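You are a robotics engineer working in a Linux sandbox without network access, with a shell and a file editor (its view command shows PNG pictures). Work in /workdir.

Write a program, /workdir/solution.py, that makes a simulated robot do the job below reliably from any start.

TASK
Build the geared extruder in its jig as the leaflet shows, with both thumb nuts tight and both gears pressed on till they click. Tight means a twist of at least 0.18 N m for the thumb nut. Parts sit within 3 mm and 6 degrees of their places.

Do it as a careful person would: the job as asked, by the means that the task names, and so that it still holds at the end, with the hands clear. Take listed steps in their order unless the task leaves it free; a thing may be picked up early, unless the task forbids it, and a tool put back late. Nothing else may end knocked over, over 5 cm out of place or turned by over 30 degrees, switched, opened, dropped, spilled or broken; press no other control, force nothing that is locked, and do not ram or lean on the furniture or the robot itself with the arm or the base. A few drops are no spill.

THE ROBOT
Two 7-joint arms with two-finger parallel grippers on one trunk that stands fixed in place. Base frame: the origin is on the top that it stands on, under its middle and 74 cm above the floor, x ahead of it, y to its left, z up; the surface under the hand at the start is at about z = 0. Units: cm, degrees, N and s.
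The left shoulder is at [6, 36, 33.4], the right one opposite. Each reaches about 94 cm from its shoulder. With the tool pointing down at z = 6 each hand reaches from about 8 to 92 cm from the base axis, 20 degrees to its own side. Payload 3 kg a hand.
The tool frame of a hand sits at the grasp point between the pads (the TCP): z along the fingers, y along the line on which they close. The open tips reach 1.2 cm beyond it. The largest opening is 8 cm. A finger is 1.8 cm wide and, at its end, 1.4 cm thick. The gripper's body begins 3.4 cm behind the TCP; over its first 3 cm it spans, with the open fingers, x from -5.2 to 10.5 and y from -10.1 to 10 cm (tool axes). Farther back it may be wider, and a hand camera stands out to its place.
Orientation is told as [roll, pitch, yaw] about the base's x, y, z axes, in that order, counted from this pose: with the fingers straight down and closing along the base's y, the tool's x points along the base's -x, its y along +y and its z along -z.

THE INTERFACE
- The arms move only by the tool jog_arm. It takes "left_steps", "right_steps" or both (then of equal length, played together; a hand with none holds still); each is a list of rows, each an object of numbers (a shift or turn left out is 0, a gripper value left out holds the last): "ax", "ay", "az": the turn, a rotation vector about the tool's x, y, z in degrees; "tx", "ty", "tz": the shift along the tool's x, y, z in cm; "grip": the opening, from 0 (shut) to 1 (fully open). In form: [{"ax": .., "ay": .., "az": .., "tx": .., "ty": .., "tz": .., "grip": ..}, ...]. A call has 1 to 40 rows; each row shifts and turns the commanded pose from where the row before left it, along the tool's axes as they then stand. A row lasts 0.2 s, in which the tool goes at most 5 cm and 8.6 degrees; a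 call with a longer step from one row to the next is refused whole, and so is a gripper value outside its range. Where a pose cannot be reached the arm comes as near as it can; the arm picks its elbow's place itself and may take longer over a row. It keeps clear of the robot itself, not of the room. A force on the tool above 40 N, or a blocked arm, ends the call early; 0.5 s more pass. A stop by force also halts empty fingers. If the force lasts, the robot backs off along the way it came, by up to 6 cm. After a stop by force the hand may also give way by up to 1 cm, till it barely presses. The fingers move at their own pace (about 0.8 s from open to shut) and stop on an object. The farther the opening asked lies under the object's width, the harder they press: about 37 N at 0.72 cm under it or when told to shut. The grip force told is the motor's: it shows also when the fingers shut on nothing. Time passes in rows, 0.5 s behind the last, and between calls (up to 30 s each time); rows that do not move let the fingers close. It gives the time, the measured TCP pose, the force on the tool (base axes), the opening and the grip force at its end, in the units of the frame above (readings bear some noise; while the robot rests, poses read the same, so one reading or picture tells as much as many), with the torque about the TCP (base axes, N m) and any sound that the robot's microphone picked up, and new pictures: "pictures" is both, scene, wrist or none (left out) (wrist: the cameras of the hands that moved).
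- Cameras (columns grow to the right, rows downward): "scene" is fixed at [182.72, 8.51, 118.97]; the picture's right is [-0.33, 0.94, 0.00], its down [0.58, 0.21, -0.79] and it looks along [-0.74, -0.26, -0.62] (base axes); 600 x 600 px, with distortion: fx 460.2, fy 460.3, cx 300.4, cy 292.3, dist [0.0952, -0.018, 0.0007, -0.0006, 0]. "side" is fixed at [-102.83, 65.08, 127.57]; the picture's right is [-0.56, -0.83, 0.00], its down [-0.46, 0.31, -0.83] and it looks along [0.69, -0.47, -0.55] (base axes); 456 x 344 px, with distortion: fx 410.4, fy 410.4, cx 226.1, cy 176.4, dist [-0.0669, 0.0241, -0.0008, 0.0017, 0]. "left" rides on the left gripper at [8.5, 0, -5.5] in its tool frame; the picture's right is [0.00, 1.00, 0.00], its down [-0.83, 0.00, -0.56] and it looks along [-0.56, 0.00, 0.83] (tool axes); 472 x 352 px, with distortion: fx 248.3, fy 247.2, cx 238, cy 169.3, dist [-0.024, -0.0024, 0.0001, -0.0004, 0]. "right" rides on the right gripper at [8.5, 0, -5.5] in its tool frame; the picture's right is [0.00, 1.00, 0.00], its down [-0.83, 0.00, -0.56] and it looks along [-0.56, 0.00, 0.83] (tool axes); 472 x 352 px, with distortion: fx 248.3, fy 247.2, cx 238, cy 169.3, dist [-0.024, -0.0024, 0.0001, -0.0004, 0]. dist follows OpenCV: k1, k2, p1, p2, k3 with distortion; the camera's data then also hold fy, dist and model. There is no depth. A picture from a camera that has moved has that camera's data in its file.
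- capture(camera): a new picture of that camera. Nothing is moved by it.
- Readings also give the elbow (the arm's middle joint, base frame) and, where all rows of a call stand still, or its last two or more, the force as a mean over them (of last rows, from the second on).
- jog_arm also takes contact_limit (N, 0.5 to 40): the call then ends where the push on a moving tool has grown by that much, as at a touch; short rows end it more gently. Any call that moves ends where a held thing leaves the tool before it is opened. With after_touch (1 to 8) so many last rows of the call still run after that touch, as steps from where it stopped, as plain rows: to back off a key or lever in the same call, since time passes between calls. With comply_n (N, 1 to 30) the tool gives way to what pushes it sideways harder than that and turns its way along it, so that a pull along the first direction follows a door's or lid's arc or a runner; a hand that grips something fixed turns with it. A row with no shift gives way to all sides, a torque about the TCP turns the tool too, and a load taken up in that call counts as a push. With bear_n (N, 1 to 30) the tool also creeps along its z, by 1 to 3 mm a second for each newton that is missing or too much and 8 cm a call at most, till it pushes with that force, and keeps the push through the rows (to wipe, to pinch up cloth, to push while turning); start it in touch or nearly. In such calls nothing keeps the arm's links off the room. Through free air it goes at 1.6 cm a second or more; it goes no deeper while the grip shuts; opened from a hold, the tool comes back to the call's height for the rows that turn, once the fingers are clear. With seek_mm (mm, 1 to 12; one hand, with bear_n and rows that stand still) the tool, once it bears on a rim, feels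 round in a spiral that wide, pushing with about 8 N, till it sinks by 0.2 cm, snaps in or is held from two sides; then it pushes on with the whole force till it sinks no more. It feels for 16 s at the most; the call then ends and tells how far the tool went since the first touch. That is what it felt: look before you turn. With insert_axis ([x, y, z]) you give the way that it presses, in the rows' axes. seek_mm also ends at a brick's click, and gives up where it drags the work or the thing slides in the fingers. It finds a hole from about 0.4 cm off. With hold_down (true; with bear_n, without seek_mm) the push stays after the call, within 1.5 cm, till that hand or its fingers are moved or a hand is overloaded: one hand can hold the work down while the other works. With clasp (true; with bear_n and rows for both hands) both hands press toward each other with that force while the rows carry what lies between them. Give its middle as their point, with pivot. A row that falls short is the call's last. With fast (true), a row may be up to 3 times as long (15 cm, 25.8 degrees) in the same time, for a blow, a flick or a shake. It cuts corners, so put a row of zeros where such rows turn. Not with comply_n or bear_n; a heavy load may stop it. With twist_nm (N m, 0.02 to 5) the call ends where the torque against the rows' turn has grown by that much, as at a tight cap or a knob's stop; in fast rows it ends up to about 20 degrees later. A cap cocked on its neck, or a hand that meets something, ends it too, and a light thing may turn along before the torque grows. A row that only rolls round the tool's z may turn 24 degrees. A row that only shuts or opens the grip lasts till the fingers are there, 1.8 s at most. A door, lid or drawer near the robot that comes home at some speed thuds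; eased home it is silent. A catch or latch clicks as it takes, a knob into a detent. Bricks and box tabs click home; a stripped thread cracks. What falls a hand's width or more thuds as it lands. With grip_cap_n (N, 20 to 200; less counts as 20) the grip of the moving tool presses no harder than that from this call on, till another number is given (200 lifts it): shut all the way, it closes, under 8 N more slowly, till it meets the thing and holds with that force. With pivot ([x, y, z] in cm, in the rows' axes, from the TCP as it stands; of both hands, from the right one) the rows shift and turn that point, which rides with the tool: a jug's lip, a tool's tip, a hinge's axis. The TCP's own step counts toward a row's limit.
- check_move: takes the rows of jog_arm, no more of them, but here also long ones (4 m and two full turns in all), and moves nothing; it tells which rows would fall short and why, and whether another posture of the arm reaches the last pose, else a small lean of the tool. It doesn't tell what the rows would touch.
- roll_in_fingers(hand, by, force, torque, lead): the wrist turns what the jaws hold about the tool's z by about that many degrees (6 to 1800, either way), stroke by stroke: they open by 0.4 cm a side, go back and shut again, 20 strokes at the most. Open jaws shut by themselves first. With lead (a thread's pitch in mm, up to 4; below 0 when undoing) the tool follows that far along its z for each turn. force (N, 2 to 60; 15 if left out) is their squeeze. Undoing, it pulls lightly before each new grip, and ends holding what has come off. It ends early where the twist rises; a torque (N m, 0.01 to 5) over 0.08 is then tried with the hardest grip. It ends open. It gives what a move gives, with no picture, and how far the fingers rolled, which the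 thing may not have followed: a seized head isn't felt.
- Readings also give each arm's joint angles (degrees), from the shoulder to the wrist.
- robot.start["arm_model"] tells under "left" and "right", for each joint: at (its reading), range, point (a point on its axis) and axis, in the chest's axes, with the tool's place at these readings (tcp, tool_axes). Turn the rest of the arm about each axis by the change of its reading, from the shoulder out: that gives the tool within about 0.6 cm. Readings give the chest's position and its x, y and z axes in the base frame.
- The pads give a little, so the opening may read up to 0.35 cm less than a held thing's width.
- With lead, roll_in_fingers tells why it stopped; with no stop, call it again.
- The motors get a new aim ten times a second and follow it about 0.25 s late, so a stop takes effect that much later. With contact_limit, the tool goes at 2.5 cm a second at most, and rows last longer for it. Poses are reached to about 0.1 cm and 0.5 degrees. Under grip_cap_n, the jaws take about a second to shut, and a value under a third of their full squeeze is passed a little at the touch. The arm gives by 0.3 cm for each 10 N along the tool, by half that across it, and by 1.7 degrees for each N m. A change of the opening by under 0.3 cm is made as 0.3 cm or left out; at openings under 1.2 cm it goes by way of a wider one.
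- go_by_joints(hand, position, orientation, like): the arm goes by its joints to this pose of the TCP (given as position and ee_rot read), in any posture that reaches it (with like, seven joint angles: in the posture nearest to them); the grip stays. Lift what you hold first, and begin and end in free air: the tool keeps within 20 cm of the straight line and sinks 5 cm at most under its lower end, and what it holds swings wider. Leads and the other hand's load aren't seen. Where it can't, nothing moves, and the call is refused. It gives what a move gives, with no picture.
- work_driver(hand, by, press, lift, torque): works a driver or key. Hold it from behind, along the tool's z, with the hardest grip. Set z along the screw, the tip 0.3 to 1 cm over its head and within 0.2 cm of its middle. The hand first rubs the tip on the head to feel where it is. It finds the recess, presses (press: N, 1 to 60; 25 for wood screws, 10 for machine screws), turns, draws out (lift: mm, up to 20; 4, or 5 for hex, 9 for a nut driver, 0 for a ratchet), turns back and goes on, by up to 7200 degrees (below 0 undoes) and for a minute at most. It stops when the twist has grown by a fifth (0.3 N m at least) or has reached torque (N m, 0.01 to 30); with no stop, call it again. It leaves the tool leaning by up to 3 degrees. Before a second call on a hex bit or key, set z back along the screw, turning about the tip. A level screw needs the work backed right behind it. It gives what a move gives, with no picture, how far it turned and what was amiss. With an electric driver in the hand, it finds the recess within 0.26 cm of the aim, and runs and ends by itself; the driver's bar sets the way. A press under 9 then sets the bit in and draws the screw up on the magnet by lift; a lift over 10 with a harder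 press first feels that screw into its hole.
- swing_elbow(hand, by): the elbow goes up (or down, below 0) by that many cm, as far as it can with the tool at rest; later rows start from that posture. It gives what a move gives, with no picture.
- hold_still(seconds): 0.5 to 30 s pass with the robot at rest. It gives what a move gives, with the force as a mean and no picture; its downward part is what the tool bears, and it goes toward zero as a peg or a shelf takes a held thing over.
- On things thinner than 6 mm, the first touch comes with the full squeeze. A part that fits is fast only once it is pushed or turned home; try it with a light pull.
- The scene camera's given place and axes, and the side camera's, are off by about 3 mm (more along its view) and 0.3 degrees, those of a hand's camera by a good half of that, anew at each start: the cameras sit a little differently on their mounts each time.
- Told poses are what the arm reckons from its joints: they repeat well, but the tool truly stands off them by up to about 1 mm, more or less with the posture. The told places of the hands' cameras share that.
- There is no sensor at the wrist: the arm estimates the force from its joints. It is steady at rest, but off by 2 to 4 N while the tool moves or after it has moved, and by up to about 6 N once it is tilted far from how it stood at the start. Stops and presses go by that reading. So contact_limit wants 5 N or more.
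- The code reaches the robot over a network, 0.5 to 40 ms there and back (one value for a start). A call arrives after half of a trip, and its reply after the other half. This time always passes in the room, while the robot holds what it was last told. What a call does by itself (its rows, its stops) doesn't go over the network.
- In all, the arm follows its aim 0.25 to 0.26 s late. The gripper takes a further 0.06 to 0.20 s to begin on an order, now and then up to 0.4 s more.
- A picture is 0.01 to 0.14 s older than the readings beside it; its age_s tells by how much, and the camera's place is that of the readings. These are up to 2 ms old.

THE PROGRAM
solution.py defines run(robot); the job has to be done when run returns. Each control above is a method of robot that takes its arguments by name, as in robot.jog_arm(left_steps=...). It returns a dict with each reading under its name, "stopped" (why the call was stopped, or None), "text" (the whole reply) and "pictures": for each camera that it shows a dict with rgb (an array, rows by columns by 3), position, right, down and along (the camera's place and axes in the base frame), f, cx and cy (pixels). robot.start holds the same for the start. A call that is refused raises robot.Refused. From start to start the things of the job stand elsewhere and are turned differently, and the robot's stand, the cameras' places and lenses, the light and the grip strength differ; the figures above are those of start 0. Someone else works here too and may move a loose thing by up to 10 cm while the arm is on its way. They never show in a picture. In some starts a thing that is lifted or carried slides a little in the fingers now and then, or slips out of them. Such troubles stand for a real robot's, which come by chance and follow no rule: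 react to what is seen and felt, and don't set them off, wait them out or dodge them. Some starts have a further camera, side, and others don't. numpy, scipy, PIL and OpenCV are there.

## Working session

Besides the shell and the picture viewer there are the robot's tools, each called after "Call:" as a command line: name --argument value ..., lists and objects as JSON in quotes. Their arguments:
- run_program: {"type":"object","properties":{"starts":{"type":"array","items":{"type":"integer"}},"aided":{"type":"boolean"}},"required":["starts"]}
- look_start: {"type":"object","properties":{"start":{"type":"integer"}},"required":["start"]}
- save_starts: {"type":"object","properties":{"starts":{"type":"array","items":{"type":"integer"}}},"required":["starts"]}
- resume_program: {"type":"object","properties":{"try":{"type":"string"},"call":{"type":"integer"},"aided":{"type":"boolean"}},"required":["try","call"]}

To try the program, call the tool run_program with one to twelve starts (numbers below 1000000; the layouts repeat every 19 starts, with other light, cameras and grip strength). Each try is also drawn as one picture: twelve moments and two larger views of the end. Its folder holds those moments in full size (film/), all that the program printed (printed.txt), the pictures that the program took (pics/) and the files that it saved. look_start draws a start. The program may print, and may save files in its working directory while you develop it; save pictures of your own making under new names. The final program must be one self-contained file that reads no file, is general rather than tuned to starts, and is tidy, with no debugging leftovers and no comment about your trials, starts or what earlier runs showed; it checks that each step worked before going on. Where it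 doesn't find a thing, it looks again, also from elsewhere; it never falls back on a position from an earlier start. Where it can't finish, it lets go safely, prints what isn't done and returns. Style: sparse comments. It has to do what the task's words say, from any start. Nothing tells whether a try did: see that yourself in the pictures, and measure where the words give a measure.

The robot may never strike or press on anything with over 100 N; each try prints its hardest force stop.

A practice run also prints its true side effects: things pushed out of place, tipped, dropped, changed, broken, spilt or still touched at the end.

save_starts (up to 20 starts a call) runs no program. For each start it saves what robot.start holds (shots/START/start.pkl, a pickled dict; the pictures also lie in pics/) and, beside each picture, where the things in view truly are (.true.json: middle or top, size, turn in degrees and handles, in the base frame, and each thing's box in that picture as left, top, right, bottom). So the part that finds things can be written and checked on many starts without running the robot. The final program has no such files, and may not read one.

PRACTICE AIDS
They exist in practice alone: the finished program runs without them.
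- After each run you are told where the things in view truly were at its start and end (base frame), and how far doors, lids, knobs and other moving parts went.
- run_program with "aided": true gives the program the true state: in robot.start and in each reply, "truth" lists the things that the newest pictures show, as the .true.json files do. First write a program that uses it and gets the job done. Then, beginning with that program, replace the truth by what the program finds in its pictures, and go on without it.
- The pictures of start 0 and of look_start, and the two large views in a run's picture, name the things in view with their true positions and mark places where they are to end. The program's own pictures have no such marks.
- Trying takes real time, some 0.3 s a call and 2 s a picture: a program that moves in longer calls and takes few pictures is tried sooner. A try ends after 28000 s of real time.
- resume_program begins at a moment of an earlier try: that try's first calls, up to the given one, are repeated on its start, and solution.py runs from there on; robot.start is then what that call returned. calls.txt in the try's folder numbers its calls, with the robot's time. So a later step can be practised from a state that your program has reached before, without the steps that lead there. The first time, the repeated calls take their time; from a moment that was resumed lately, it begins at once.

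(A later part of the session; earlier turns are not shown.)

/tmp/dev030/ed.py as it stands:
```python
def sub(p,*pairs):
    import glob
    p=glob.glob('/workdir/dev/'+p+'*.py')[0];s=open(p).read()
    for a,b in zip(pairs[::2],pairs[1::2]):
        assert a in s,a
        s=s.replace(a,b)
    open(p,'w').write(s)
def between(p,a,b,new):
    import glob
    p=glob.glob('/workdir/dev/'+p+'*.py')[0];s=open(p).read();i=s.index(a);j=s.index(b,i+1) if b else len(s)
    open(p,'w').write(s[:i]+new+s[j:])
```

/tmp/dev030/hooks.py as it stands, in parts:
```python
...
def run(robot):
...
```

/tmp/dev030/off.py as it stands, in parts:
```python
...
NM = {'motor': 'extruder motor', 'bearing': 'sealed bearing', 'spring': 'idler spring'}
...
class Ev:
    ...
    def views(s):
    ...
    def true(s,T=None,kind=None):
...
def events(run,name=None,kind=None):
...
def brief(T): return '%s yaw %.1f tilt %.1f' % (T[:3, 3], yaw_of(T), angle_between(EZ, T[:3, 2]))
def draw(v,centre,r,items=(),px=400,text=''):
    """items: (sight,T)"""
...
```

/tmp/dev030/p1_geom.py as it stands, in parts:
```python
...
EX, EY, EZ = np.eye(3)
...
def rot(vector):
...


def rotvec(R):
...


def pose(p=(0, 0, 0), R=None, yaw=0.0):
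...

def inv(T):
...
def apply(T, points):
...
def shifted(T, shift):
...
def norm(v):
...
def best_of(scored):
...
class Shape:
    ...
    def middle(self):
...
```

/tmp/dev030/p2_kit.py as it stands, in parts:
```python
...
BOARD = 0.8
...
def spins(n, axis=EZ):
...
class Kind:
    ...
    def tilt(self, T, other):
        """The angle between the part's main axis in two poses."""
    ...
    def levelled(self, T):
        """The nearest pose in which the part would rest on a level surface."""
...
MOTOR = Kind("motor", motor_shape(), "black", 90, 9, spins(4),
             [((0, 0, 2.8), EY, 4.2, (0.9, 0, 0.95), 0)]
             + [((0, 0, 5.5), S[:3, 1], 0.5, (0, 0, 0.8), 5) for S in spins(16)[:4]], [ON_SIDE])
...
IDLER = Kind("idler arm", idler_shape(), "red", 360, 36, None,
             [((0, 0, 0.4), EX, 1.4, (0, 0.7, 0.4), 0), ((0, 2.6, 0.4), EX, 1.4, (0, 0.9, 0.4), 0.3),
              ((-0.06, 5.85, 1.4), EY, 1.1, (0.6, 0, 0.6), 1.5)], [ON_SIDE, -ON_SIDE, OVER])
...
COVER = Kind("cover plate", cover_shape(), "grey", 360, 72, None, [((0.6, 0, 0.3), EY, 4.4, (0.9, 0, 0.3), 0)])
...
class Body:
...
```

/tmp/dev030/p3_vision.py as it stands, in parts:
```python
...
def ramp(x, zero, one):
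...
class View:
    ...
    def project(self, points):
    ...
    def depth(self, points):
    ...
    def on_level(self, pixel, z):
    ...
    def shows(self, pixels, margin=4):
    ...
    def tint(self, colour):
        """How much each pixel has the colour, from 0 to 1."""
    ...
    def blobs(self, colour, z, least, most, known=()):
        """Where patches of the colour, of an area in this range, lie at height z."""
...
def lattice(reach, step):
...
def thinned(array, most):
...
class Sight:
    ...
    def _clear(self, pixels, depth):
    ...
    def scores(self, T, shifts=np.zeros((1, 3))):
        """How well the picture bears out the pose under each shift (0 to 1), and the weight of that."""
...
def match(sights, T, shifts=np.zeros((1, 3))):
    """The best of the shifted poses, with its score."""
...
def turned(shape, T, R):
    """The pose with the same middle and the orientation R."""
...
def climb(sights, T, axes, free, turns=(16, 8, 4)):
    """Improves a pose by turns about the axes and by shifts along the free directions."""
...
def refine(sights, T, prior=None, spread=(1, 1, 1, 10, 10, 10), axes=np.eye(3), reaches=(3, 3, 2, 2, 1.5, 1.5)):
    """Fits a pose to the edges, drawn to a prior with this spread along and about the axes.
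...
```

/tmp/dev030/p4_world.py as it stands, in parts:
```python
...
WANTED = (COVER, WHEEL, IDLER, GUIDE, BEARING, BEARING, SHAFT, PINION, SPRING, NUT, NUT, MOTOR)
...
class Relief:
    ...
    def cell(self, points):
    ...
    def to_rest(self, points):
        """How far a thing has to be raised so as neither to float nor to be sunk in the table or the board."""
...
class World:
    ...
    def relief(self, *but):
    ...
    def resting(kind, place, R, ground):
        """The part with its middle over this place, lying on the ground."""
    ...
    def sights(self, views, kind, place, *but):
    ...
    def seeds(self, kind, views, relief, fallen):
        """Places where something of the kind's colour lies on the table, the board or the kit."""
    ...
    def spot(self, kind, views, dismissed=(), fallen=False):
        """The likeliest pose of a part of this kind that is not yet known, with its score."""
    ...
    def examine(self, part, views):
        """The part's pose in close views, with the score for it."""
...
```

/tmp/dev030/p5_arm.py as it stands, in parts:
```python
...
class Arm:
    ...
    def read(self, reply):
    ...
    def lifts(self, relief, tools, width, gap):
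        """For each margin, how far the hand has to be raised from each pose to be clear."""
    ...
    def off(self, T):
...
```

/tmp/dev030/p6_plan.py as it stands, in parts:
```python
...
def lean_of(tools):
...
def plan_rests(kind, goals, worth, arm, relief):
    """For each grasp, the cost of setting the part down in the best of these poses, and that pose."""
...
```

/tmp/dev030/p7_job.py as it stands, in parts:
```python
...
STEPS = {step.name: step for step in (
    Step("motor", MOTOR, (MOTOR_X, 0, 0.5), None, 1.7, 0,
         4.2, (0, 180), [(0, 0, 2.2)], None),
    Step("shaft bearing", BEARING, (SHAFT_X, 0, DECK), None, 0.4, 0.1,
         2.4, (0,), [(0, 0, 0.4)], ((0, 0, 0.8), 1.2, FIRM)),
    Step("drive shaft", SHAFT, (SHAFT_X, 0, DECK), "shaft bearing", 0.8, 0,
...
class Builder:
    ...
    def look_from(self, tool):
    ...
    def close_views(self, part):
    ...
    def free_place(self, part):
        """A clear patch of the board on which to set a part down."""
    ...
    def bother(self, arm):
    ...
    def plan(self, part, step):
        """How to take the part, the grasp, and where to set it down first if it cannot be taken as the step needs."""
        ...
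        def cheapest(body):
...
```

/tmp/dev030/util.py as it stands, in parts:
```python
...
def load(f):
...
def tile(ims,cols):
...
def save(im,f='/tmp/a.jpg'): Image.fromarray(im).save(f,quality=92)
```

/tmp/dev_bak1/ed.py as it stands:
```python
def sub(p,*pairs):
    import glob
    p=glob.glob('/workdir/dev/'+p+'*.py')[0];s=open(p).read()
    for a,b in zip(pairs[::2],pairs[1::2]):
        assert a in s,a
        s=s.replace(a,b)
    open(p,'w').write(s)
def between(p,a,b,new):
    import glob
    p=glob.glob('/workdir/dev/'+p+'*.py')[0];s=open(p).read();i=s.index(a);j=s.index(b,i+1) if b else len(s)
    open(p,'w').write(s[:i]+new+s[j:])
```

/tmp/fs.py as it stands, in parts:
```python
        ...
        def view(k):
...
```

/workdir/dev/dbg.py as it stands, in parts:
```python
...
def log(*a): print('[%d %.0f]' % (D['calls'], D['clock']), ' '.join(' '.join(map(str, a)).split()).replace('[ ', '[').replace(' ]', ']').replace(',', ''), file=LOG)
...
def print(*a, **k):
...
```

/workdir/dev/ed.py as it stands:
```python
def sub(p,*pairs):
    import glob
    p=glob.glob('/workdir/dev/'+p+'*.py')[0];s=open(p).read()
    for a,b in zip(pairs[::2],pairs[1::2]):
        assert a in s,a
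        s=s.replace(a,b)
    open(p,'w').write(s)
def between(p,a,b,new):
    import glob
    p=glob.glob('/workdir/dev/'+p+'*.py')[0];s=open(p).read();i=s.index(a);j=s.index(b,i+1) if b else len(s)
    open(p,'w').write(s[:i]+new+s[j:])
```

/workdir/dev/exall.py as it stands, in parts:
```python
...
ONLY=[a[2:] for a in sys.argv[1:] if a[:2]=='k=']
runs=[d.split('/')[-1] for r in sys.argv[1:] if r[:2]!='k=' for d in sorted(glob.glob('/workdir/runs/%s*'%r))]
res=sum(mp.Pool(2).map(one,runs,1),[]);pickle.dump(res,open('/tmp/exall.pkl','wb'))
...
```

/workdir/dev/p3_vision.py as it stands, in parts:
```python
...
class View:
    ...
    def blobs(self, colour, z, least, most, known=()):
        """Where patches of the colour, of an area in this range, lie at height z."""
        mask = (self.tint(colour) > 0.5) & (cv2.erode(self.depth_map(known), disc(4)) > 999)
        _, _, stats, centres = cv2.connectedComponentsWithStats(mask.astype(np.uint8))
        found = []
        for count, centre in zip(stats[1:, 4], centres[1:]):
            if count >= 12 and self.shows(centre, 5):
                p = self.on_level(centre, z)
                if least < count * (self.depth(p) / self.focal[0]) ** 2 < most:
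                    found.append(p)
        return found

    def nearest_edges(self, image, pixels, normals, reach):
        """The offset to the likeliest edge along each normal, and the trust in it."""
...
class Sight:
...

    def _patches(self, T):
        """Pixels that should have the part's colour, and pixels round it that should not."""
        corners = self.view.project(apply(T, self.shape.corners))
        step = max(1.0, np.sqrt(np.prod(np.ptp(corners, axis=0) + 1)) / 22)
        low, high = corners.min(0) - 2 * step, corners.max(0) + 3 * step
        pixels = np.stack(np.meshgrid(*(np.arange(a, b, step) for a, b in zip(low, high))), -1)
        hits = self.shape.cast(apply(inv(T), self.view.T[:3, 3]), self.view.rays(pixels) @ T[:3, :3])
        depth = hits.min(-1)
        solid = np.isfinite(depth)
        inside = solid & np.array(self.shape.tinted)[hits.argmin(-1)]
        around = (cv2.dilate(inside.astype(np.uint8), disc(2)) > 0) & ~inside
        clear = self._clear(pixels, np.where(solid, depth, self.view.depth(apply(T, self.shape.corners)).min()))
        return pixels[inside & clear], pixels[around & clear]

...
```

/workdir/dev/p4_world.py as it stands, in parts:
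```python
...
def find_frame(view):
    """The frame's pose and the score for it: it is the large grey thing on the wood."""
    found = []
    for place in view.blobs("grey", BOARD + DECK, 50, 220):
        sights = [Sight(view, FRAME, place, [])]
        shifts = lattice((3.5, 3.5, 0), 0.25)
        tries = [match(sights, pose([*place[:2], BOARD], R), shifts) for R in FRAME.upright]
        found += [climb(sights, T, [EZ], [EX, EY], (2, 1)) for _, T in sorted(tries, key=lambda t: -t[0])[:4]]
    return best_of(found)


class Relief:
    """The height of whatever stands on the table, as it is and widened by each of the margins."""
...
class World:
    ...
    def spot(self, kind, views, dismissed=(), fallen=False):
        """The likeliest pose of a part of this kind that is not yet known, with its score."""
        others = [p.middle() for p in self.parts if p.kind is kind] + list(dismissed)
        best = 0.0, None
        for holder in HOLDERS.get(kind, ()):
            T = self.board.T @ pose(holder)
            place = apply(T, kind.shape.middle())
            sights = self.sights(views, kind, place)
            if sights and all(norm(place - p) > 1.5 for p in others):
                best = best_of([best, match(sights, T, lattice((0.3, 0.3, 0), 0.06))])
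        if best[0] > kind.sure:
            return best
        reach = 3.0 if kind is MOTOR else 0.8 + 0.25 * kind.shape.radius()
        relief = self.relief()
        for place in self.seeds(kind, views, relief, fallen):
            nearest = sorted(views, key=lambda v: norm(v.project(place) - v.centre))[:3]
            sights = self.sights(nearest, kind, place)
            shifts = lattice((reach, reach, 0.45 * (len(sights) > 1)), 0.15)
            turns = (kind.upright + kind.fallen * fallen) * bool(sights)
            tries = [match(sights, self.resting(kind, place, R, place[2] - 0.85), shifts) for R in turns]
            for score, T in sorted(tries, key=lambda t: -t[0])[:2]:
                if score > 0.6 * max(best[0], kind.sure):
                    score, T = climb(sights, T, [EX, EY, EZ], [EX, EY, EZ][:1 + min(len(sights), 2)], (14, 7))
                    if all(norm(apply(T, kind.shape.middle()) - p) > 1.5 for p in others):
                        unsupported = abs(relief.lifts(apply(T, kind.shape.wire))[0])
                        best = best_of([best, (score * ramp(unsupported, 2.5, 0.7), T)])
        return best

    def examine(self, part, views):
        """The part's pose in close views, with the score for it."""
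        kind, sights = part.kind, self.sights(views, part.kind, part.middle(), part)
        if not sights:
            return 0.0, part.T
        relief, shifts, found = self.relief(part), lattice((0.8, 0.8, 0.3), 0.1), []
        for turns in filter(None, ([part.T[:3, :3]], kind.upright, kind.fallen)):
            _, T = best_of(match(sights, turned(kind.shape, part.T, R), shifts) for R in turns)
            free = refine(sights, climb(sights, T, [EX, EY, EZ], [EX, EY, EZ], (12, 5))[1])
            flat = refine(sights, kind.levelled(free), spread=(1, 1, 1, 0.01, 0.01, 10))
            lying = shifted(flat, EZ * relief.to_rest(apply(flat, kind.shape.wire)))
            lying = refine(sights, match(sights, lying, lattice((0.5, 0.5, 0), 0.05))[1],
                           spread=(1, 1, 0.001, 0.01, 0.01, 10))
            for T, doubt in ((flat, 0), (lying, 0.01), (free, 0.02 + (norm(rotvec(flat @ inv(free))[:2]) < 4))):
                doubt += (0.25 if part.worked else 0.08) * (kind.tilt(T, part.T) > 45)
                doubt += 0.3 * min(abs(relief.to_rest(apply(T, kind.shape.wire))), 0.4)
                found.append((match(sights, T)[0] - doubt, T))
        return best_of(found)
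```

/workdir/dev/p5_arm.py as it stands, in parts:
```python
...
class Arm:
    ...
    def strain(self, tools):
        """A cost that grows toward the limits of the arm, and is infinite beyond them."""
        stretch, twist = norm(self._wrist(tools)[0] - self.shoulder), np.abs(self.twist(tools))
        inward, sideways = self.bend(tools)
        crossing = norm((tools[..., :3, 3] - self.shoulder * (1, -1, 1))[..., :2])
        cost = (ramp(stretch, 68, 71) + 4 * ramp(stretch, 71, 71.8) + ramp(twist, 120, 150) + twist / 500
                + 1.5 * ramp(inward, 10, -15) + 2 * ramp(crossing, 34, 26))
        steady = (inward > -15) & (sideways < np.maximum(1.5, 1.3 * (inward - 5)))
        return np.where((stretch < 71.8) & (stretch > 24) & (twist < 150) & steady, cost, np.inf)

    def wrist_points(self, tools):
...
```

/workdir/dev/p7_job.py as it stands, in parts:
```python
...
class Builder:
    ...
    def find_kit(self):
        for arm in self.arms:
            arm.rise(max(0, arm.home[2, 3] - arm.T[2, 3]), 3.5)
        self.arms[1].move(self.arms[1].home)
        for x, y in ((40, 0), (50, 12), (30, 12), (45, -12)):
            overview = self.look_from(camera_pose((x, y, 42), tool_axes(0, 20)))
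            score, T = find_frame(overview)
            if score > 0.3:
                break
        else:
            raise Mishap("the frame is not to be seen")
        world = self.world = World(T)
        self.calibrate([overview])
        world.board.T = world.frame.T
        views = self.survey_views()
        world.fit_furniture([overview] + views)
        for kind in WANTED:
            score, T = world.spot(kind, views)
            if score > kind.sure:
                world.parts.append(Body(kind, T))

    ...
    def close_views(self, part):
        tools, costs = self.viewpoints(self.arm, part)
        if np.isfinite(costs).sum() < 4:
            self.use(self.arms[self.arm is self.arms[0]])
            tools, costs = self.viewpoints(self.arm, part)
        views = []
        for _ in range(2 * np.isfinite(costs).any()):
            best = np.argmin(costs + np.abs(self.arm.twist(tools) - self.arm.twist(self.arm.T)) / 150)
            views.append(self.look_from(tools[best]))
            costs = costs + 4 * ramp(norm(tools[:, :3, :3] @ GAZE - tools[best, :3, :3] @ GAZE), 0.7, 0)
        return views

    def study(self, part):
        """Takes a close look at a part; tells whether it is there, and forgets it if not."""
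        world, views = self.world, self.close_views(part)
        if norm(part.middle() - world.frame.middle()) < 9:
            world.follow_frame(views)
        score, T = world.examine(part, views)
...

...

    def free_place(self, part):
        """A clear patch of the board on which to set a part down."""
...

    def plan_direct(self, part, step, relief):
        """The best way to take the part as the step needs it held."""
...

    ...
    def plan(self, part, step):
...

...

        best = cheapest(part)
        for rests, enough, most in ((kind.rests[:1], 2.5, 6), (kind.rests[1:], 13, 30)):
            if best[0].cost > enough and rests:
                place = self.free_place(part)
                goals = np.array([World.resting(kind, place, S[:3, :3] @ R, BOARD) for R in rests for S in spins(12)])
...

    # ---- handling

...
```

```bash
cd /workdir && cat > dev/l.py <<'E'
"""l.py run [from to] [-v]: compact log"""
import sys,re
a=[x for x in sys.argv[1:] if x[0]!='-'];lo,hi=(int(a[1]),int(a[2])) if len(a)>1 else (0,1e9)
for l in open('/workdir/runs/%s/log.txt'%a[0].replace('_','_start')):
    m=re.match(r'\[(\d+) ',l)
    if m and not lo<=int(m[1])<=hi: continue
    l=re.sub(r" ?'stops so far': '[^']*'| ?'head pan,? tilt': \[.*?\]",'',l).replace(' {}','').replace("{'pictures': 'wrist'} ",'')
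    l=re.sub(r"\] \{'(grip_cap_n|twist_nm|bear_n)': (200|20|0.25|0.4|12|21|5)\} p",'] p',l)
    if re.match(r'\[\d+ \d+\] p \[',l): continue
    if '-v' not in sys.argv and re.match(r'\[\d+ \d+\] (settle|track|load|plan|swin)',l): continue
    l=re.sub(r'stopped in row (\d+) \(\w+ hand\): ',r'r\1 ',l);l=re.sub(r'( \(the readings.*?|; the commanded.*?)(?= p \[| \{)','',l)
    l=l.replace("' since the first touch': ",'').replace("'",'').replace('the torque grew by the amount asked','TWIST').replace('the force on the tool passed its limit at','FORCE').replace(' tilt 0.0','').replace('examine','ex')
    print(re.sub(r'^\[(\d+) \d+\]',r'\1',l.rstrip())[:210])
E
python3 dev/l.py 030_29 30 58 -v | grep -v -E "spot [^m]|settle" | head -12| cut -c1-220; cat > /tmp/t1.py <<'E'
exec(open('/workdir/dev/off.py').read())
ims=[]
e=events('030_start29','spot',MOTOR)[0]
print([np.round(p,1) for p in e.world.seeds(MOTOR,e.views,e.world.relief(),False)])
for v in e.views[-2:]: ims.append(draw(v,(75.9,-14.3,4),70,px=340))
e=events('030_start34','examine',IDLER)[0]
for v in e.views: ims.append(draw(v,(73.1,10.1,2),90,px=340))
e=events('030_start33','examine',COVER)[2]
for v in e.views: ims.append(draw(v,(48,-2,1),150,px=340))
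save(tile(ims,2))
E
python3 /tmp/t1.py
```

```text
33 track frame 0.65 moved [0.01 -0. -0.] -0.0
33 ex motor 0.18 [51.73 6.51 6.14] yaw 172.7 tilt 99.8 | true [75.9 -14.3 4.0] yaw 154.0 tilt 0 err [-27.32 20.63 1.59]
33 spot motor 0.48 [49.16 6.79 6.21] yaw -45.8 tilt 110.9
37 swin {hand: left by: 30} p [50.34 4.09 12.92] F [2.4 -0.5 -0.5] Tz -0.17 gap 7.99
38 track frame 0.65 moved [-0.01 0.02 0.] 0.0
38 ex motor 0.32 [50.6 8.87 4.4] yaw -88.8 tilt 97.8 | true [75.9 -14.3 4.0] yaw 154.0 tilt 0 err [-25.28 20. -0.04]
38 spot motor 0.39 [40.77 3.24 2.98] yaw -0.0 tilt 7.0
42 track frame 0.69 moved [-0.01 0.01 -0.] -0.0
42 ex motor 0.13 [39.68 3.39 2.99] yaw 1.1 | true [75.9 -14.3 4.0] yaw 154.0 tilt 0 err [-36.22 17.69 2.19]
50 spot motor 0.66 [93.2 11.99 4.16] yaw 14.7 tilt 131.7
52 swin {hand: left by: 30} p [91.65 15.33 11.16] F [-0.6 -0.6 -0.5] Tz -0.06 gap 7.99
55 ex motor 0.33 [92.26 11.62 4.39] yaw -93.1 tilt 120.9 | true [75.9 -14.3 4.0] yaw 154.0 tilt 0 err [18.59 24.3 -1.26]
[array([ 6.1, -0. ,  0.9]), array([ 12.8, -10.6,   0.9]), array([13.5,  4.4,  0.9]), array([ 23.8, -24.2,   0.9]), array([ 26.6, -26.3,   2.4]), array([41.1, -8.5,  3.1]), array([ 24.3, -22.7,   0.9]), array([ 32.8, -19.1,   0.9]), array([42.1, -8.4,  3.1]), array([43.2, -8.2,  3.1]), array([50.7, -8.1,  3.1]), array([66. ,  7.1,  1.6]), array([44.3, -8.4,  3.1]), array([51.8, -8. ,  3.1]), array([52.8, -8.7,  3.1]), array([75. ,  8.8,  1.6]), array([85.3, 11.3,  0.9]), array([55.6,  2.5,  2.2]), array([65.2,  8.5,  1.6]), array([ 70. , -20.5,   0.9]), array([69.3,  6.6,  2.5]), array([ 70.4, -26. ,   0.9]), array([ 74.2, -15.8,   1.6]), array([75.1,  3. ,  1.6]), array([90.3, 10.4,  0.9]), array([93.5, 14.4,  0.9])]
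```

View /tmp/a.jpg

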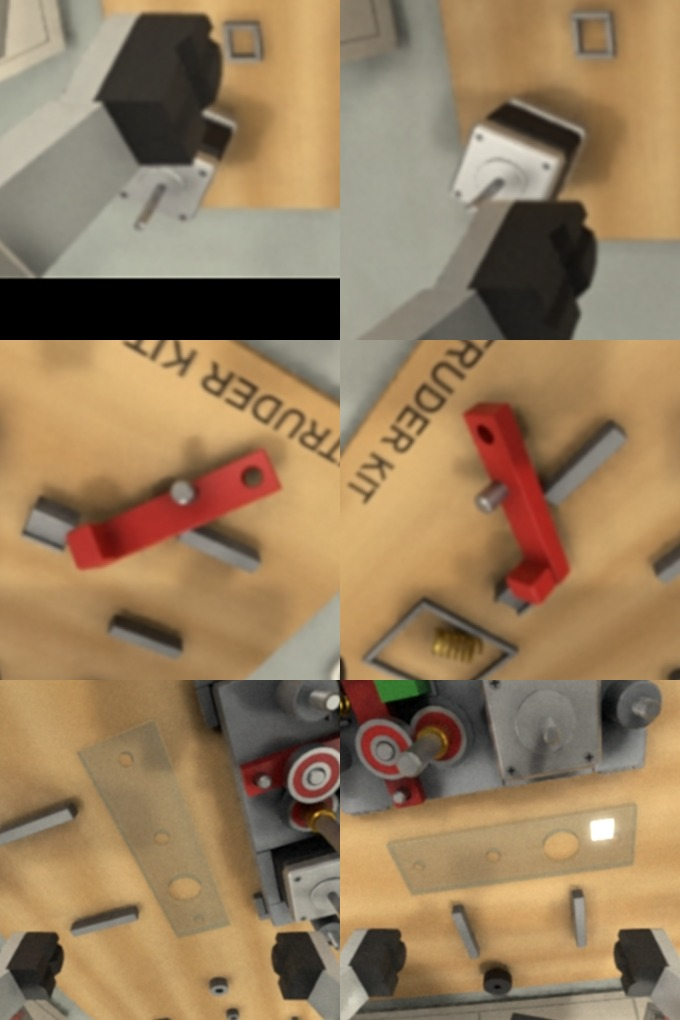

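```bash
cd /workdir
python3 dev/l.py 030_29 56 70 -v | grep -v -E "spot [^m]|settle" | head -7| cut -c1-220; cat > /tmp/t1.py <<'E'
exec(open('/workdir/dev/off.py').read())
e=events('030_start29','spot',MOTOR)[0];w=e.world;kind=MOTOR
T0=pose((75.9,-14.3,.8),yaw=64)
for place in (np.array([74.2,-15.8,1.6]),np.array([75.9,-14.3,1.6])):
    nearest = sorted(e.views, key=lambda v: norm(v.project(place) - v.centre))[:3]
    s=w.sights(nearest,kind,place);print(len(s),[x.scores(T0) for x in s],match(s,T0,lattice((.4,.4,.3),.1))[0])
    tries=[match(s,w.resting(kind,place,R,place[2]-.85),lattice((3,3,.45),.15)) for R in kind.upright]
    for sc,T in sorted(tries,key=lambda t:-t[0])[:2]: print(sc,brief(T))
e=events('030_start29','spot',MOTOR)[4]
print(e.call);save(tile([draw(v,(92,11,2),150,px=340) for v in e.views[-2:]],2))
E
python3 /tmp/t1.py
```

```text
59 swin {hand: left by: 30} p [91.42 12.83 12.04] F [0.7 -2.5 -1.2] Tz -0.03 gap 7.99
60 ex motor 0.17 [96.72 12.9 1.89] yaw 2.3 tilt 90.0 | true [75.9 -14.3 4.0] yaw 154.0 tilt 0 err [24.03 27.33 -2.11]
60 spot motor 0.43 [50.72 5.04 4.44] yaw 96.0 tilt 90.1
64 track frame 0.64 moved [-0.01 -0.01 -0.] 0.1
64 ex motor 0.33 [50.71 5.15 3.49] yaw 89.6 tilt 90.0 | true [75.9 -14.3 4.0] yaw 154.0 tilt 0 err [-25.17 22.66 -0.51]
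2 [(array([0.59], dtype=float32), 80), (array([0.44], dtype=float32), 58)] 0.5822285464596859
0.5677869547510389 [ 76.   -14.45   0.84] yaw 60.0 tilt 0.0
0.5193621114764089 [ 76.   -14.45   0.84] yaw 70.0 tilt 0.0
2 [(array([0.59], dtype=float32), 80), (array([0.44], dtype=float32), 58)] 0.5822285464596859
0.5296595296084031 [ 76.2  -14.45   0.69] yaw 60.0 tilt 0.0
0.5109429053771999 [ 76.05 -14.3    0.99] yaw 70.0 tilt 0.0
50
```

```bash
cd /workdir && python3 dev/l.py 030_29 21 21 | cut -c1-70; python3 dev/l.py 030_29 64 74 -v | tail -6| cut -c1-260; cat > /tmp/t1.py <<'E'
exec(open('/workdir/dev/off.py').read())
e=events('030_start29','spot',MOTOR)[0];w=e.world;kind=MOTOR
print(brief(w.leaflet.T),brief(w.board.T))
T0=pose((76,-14.45,.84),yaw=60);r=w.relief();print(r.lifts(apply(T0,kind.shape.wire)))
sc,T=w.spot(kind,e.views);print(sc,brief(T))
E
python3 /tmp/t1.py
```

```text
21 spot cover plate 0.44 [47.69 -9.05 1.7] yaw 0.0
21 spot large gear 0.65 [27.72 9.52 0.89] yaw 2.6
21 spot idler arm 0.72 [53.56 -1.83 1.17] yaw -76.8 tilt 5.3
21 spot filament guide 0.65 [60.38 7.41 0.95] yaw 83.0
21 spot bearing 0.69 [70.36 -2.98 1.5] yaw 0.0
21 spot bearing 0.69 [75.86 -2.98 1.5] yaw 0.0
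21 spot drive shaft 0.47 [64.36 -2.98 0.88] yaw 0.0
21 spot small gear 0.68 [15.44 10.49 0.71] yaw 0.0 tilt 7.0
21 spot spring 0.76 [79.84 -4.62 1.76] yaw 168.2 tilt 34.8
21 spot thumb nut 0.85 [16.99 -0.73 0.72] yaw 0.0 tilt 14.0
21 spot thumb nut 0.36 [73.86 -12.27 2.67] yaw 3.7 tilt 50.0
21 spot motor 0.34 [42.09 -8.8 3.17] yaw 94.4 tilt 29.5
21 === STEP 0 motor real 152
64 track frame 0.64 moved [-0.01 -0.01 -0.] 0.1
64 ex motor 0.33 [50.71 5.15 3.49] yaw 89.6 tilt 90.0 | true [75.9 -14.3 4.0] yaw 154.0 tilt 0 err [-25.17 22.66 -0.51]
72 spot motor 0.58 [9.55 -32.27 0.83] yaw 62.7 tilt 42.5
73 { as far as the arm can: row 15 (row 15: the arm would meet the other arm; short by 1.2 cm and 1.0 degrees)} p [40.27 -24.2 27.12] F [1.1 -1.6 -2.4] Tz 0.07 gap 7.99 [45.2 36.0 19.0 76.0 -5.3 77.9 33.2]
73 PRINT motor: the arm did not get there (None)
73 >> recover
[ 47.6  -21.06   0.4 ] yaw -0.3 tilt 0.0 [47.74  6.01  0.7 ] yaw 0.0 tilt 0.0
[3.06 3.16 3.26 3.45 3.71]
0.3383031198792322 [42.09 -8.8   3.17] yaw 94.4 tilt 29.5
```

View /tmp/a.jpg

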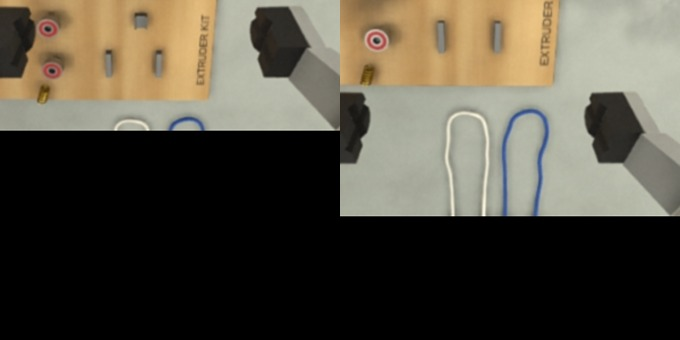

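```bash
cd /workdir && python3 - <<'E'
exec(open('dev/ed.py').read())
sub('p3','''    def _patches(self, T):''','''    def share(self, T):
        """How much of the part is in the picture and not behind other things."""
        points = apply(T, thinned(self.shape.wire, 60))
        return self._clear(self.view.project(points), self.view.depth(points) - 0.5).mean()

    def _patches(self, T):''')
sub('p4','''                        best = best_of([best, (score * ramp(unsupported, 2.5, 0.7), T)])''',
'''                        seen = max(sight.share(T) for sight in sights)
                        best = best_of([best, (score * ramp(unsupported, 2.5, 0.7) * ramp(seen, 0, 0.55), T)])''')
between('p4','    def examine(self',None,'''    def examine(self, part, views):
        """The part's pose in close views, with the score for it."""
        kind, sights = part.kind, self.sights(views, part.kind, part.middle(), part)
        if not sights:
            return 0.0, part.T
        relief = self.relief(part)

        def fits(start, turns, reach):
            shifts = lattice((reach, reach, 0.35 * reach), reach / 8)
            _, T = best_of(match(sights, turned(kind.shape, start, R), shifts) for R in turns)
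            free = refine(sights, climb(sights, T, [EX, EY, EZ], [EX, EY, EZ], (12, 5))[1])
            flat = refine(sights, kind.levelled(free), spread=(1, 1, 1, 0.01, 0.01, 10))
            lying = shifted(flat, EZ * relief.to_rest(apply(flat, kind.shape.wire)))
            _, lying = match(sights, lying, lattice((0.5, 0.5, 0), 0.05))
            lying = refine(sights, lying, spread=(1, 1, 0.001, 0.01, 0.01, 10))
            for T, doubt in ((flat, 0), (lying, 0.01), (free, 0.02 + (norm(rotvec(flat @ inv(free))[:2]) < 4))):
                doubt += (0.25 if part.worked else 0.08) * (kind.tilt(T, part.T) > 135)
                doubt += 0.3 * min(abs(relief.to_rest(apply(T, kind.shape.wire))), 0.4)
                yield match(sights, T)[0] - doubt, T

        groups = [turns for turns in ([part.T[:3, :3]], kind.upright, kind.fallen) if turns]
        found = [fit for turns in groups for fit in fits(part.T, turns, 0.8)]
        score, T = best_of(found)
        if score < 2.2 * kind.sure:
            groups += [[rot(S[:3, 0] * lean) @ T[:3, :3] for S in spins(12)] for lean in (25, 50)]
            found += [(score - 0.02, T) for turns in groups[1:] for score, T in fits(part.T, turns, 1.5)]
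        return best_of(found)
''')
E
cat > dev/spall.py <<'E'
"""spall.py runs...: replays the first survey"""
exec(open('/workdir/dev/off.py').read())
import time,multiprocessing as mp,json
cv2.setNumThreads(1)
def one(run):
    ev=events(run,'spot');e=ev[0];w=e.world;out=[];n=int(run.split('start')[1])%19
    tr=[t for f in glob.glob('/workdir/shots/%d/**/*.true.json'%n,recursive=True) for j in [json.load(open(f))] for t in (j['things'] if isinstance(j,dict) else j)]
    for kind in WANTED:
        sc,T=w.spot(kind,e.views)
        d=99 if T is None else min([norm(apply(T,kind.shape.middle())-t['centre']) for t in tr if t['name']==NM.get(kind.name,kind.name) and 'centre' in t] or [-1])
        out.append((kind.name,run,sc,d))
        if sc>1.4*kind.sure: w.parts.append(Body(kind,T))
    return out
runs=[d.split('/')[-1] for r in sys.argv[1:] for d in sorted(glob.glob('/workdir/runs/%s*'%r))]
res=sum(mp.Pool(2).map(one,runs,1),[])
for k in sorted({r[0] for r in res}):
    v=[r for r in res if r[0]==k]
    print(k,np.sort([r[2] for r in v if r[3]<1.2])[:4],'FALSE',[(r[1].replace('start',''),round(float(r[2]),2),round(float(r[3]),1)) for r in v if r[3]>=1.2])
E
export OMP_NUM_THREADS=1 OPENBLAS_NUM_THREADS=1; time timeout 570 python3 dev/spall.py 030 026
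```

```text
bearing [0.63 0.64 0.64 0.64] FALSE []
cover plate [0.32 0.36 0.37 0.38] FALSE []
drive shaft [0.38 0.4  0.4  0.4 ] FALSE []
filament guide [0.55 0.6  0.62 0.62] FALSE []
idler arm [0.47 0.63 0.63 0.65] FALSE []
large gear [0.53 0.53 0.54 0.57] FALSE []
motor [0.5  0.53 0.6  0.61] FALSE []
small gear [0.52 0.55 0.56 0.59] FALSE []
spring [0.52 0.59 0.6  0.61] FALSE []
thumb nut [0.72 0.72 0.73 0.73] FALSE [('030_29', 0.36, 58.9)]
real	3m31.570s
user	6m25.393s
sys	0m11.929s
```

```bash
cd /workdir && cat > /tmp/t1.py <<'E'
exec(open('/workdir/dev/off.py').read())
ims=[]
for e in events('030_start29','spot',MOTOR):
    if len(e.metas)==4 and len(ims)<2:
        v=e.views[0];print(e.call,v.T[:3,3],v.project(np.array([14.4,-11.6,1.6])),v.blobs('black',.8,1.5,14))
        ims+=[v.image.clip(0,255).astype(np.uint8),np.dstack([(v.tint('black')*255).astype(np.uint8)]*3)]
save(tile(ims,2))
E
python3 /tmp/t1.py
```

```text
21 [15.45  0.13 28.78] [125.82  95.35] [array([ 6.05, -0.04,  0.8 ]), array([16.75, -0.75,  0.8 ]), array([ 23.78, -24.24,   0.8 ]), array([ 31.68, -20.22,   0.8 ]), array([ 35.  , -25.91,   0.8 ]), array([ 37.74, -30.91,   0.8 ]), array([43.43, -9.26,  0.8 ]), array([48.26,  7.32,  0.8 ])]
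```

View /tmp/a.jpg

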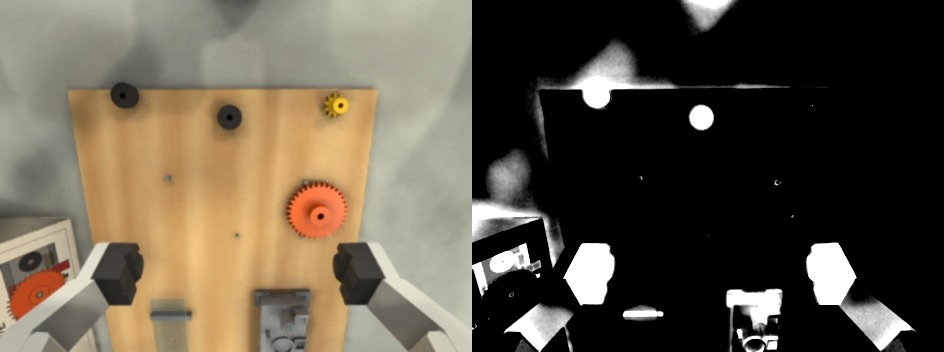

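```bash
cd /workdir && python3 - <<'E'
exec(open('dev/ed.py').read())
between('p3','''        _, _, stats, centres = cv2.connected''','''        return found

    def nearest_edges''','''        found = []
        for darker in (np.inf, 80, 55) if colour == "black" else (np.inf,):
            patches = (mask & (self.image[..., 0] < darker)).astype(np.uint8)
            _, _, stats, centres = cv2.connectedComponentsWithStats(patches)
            for count, centre in zip(stats[1:, 4], centres[1:]):
                if count >= 12 and self.shows(centre, 5):
                    p = self.on_level(centre, z)
                    if least < count * (self.depth(p) / self.focal[0]) ** 2 < most:
                        found.append(p)
''')
sub('p4','''        if best[0] > kind.sure:
            return best
''','''        if best[0] > kind.sure:
            return 1.0, best[1]
''')
sub('p5','steady = (inward > -15) & (sideways < np.maximum(1.5, 1.3 * (inward - 5)))\n','steady = (inward > -15) & (sideways < np.maximum(1.5, 1.3 * (inward - 5)))\n        apart = (crossing > 22) & (tools[..., 1, 3] * self.sign > -24)\n','& steady, cost','& steady & apart, cost')
sub('p7','''            if score > kind.sure:
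                world.parts.append''','''            if score > 1.4 * kind.sure:
                world.parts.append''',
'''        world, views = self.world, self.close_views(part)
''','''        world, views = self.world, self.close_views(part)
''',
'''            views.append(self.look_from(tools[best]))
            costs =''','''            try:
                views.append(self.look_from(tools[best]))
            except Mishap as mishap:
                print(f"Looking at the {part.kind.name}: {mishap}")
            costs =''')
between('p7','    def free_place(self','    def plan_direct','''    def free_places(self, part):
        """A few clear patches of the board on which to set a part down, the best first."""
        relief, radius = self.world.relief(part), part.shape.radius()
        places = apply(self.world.board.T, lattice((25, 10, 0), 1) + (0, -3, 0))
        around = places[:, None] + lattice((11, 11, 0), 0.5)
        heights, away = relief.maps[3][tuple(relief.cell(around).T)].T - BOARD, norm(around - places[:, None])
        room, headroom = (np.where(blocked, away, 11).min(1) for blocked in (np.abs(heights) > 0.2, heights > 4.5))
        merit, found = room.clip(0, radius + 4) + 0.25 * headroom - 0.03 * norm(places - part.middle()), []
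        for _ in range(3):
            found.append(places[merit.argmax()])
            merit = merit - 9 * (norm(places - found[-1]) < 9)
        return found

''')
between('p7','''        best = cheapest(part)
        for rests''','    # ---- handling','''        def worth(T):
            uneven = relief.lifts(apply(T, kind.shape.wire))[2] > 0.15
            return 99 if uneven else min(cheapest(Body(kind, T))[0].cost, 99)

        best = cheapest(part)
        for rests, enough in ((kind.rests[:1], 2.5), (kind.rests, 13)):
            if best[0].cost > enough:
                goals = np.array([World.resting(kind, place, S[:3, :3] @ R, BOARD)
                                  for place in self.free_places(part) for R in rests for S in spins(12)])
                costs = np.array([worth(T) for T in goals]) + 0.6 * enough + np.linspace(0, 0.6, len(goals))
                stages += [(arm, *plan_rests(kind, goals, costs + self.bother(arm), arm, relief)) for arm in self.arms]
                best = cheapest(part)
        return best

''')
sub('p7','self.free_place(part)','self.free_places(part)[0]')
E
cat > /tmp/t2.py <<'E'
exec(open('/workdir/dev/off.py').read())
import time
class R: start=pickle.load(open('/workdir/shots/0/start.pkl','rb'))
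def show(b,part,step):
    t=time.time();p,g,rest=b.plan(part,STEPS[step])
    print(step,part.middle(),'%.1fs'%(time.time()-t),'NONE' if p.arm is None else ('%.2f'%p.cost,p.arm.side,'w %.1f lean %.0f'%(p.width,lean_of(p.pick)),'tips',apply(g,EZ*1.2),'direct' if rest is None else brief(rest)))
    return rest
b=Builder(R)
def setup(run,call):
    e=[e for e in events(run,'examine') if e.call==call][0];b.world=e.world
    b.built={n:e.world.parts[i] for n,i in e.state['built'].items()}
    t=time.time();sc,T=e.world.examine(e.part,e.views);e.part.T=T;print('%.1fs'%(time.time()-t),'%.2f'%sc,brief(T),e.part.middle(),e.true()['centre'],e.true()['tilt'])
    return e
def chain(e,step):
    for i in range(4):
        r=show(b,e.part,step)
        if r is None: break
        e.part.T=r
if __name__=='__main__':
  for run,call in (('030_start21',118),('030_start21',137),('030_start34',109),('030_start34',148)): chain(setup(run,call),'idler arm')
E
python3 /tmp/t2.py
```

```text
2.5s 0.74 [79.59  0.55  0.84] yaw -25.9 tilt 0.0 [80.84  3.11  1.84] [80.8, 3.0, 1.8] 0
idler arm [80.84  3.11  1.84] 2.9s ('5.17', 'left', 'w 1.1 lean 15', 'tips', array([0.04, 5.85, 1.01]), '[60.77 -9.78  0.8 ] yaw 0.0 tilt 0.0')
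idler arm [60.77 -6.92  1.8 ] 0.1s ('0.62', 'left', 'w 1.4 lean 0', 'tips', array([ 0.  , -0.35,  0.2 ]), 'direct')
2.4s 0.71 [49.59 -1.88  0.83] yaw 89.6 tilt 0.0 [46.73 -1.86  1.83] [46.7, -2.0, 1.8] 0
idler arm [46.73 -1.86  1.83] 2.3s ('4.59', 'left', 'w 1.1 lean 15', 'tips', array([0.04, 5.85, 1.01]), '[25.23 -2.41  0.8 ] yaw 60.0 tilt 0.0')
idler arm [22.76 -0.98  1.79] 0.1s ('0.78', 'left', 'w 1.4 lean 0', 'tips', array([ 0.  , -0.35,  0.2 ]), 'direct')
6.6s 0.70 [75.17 12.17  1.28] yaw 148.1 tilt 39.5 [73.13 10.07  2.02] [73.1, 10.1, 2.0] 40
idler arm [73.13 10.07  2.02] 2.2s ('5.12', 'left', 'w 1.1 lean 10', 'tips', array([0.3 , 5.85, 1.38]), '[35.22 -8.43  0.8 ] yaw 60.0 tilt 0.0')
idler arm [32.75 -7.    1.8 ] 0.1s ('0.75', 'left', 'w 1.4 lean 0', 'tips', array([ 0.  , -0.35,  0.2 ]), 'direct')
6.6s 0.66 [34.95 -7.83  1.45] yaw -0.6 tilt 90.0 [35.98 -4.99  1.45] [36.0, -5.0, 1.5] 90
idler arm [35.98 -4.99  1.45] 14.8s ('19.05', 'left', 'w 1.1 lean 0', 'tips', array([0.54, 5.85, 2.  ]), '[23.44  0.    1.5 ] yaw -30.0 tilt 90.0')
idler arm [25.73  1.98  1.5 ] 2.0s ('7.98', 'left', 'w 1.1 lean 30', 'tips', array([0.24, 5.85, 1.92]), '[35.22 -8.43  0.8 ] yaw 60.0 tilt 0.0')
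idler arm [32.75 -7.    1.8 ] 0.1s ('0.75', 'left', 'w 1.4 lean 0', 'tips', array([ 0.  , -0.35,  0.2 ]), 'direct')
```

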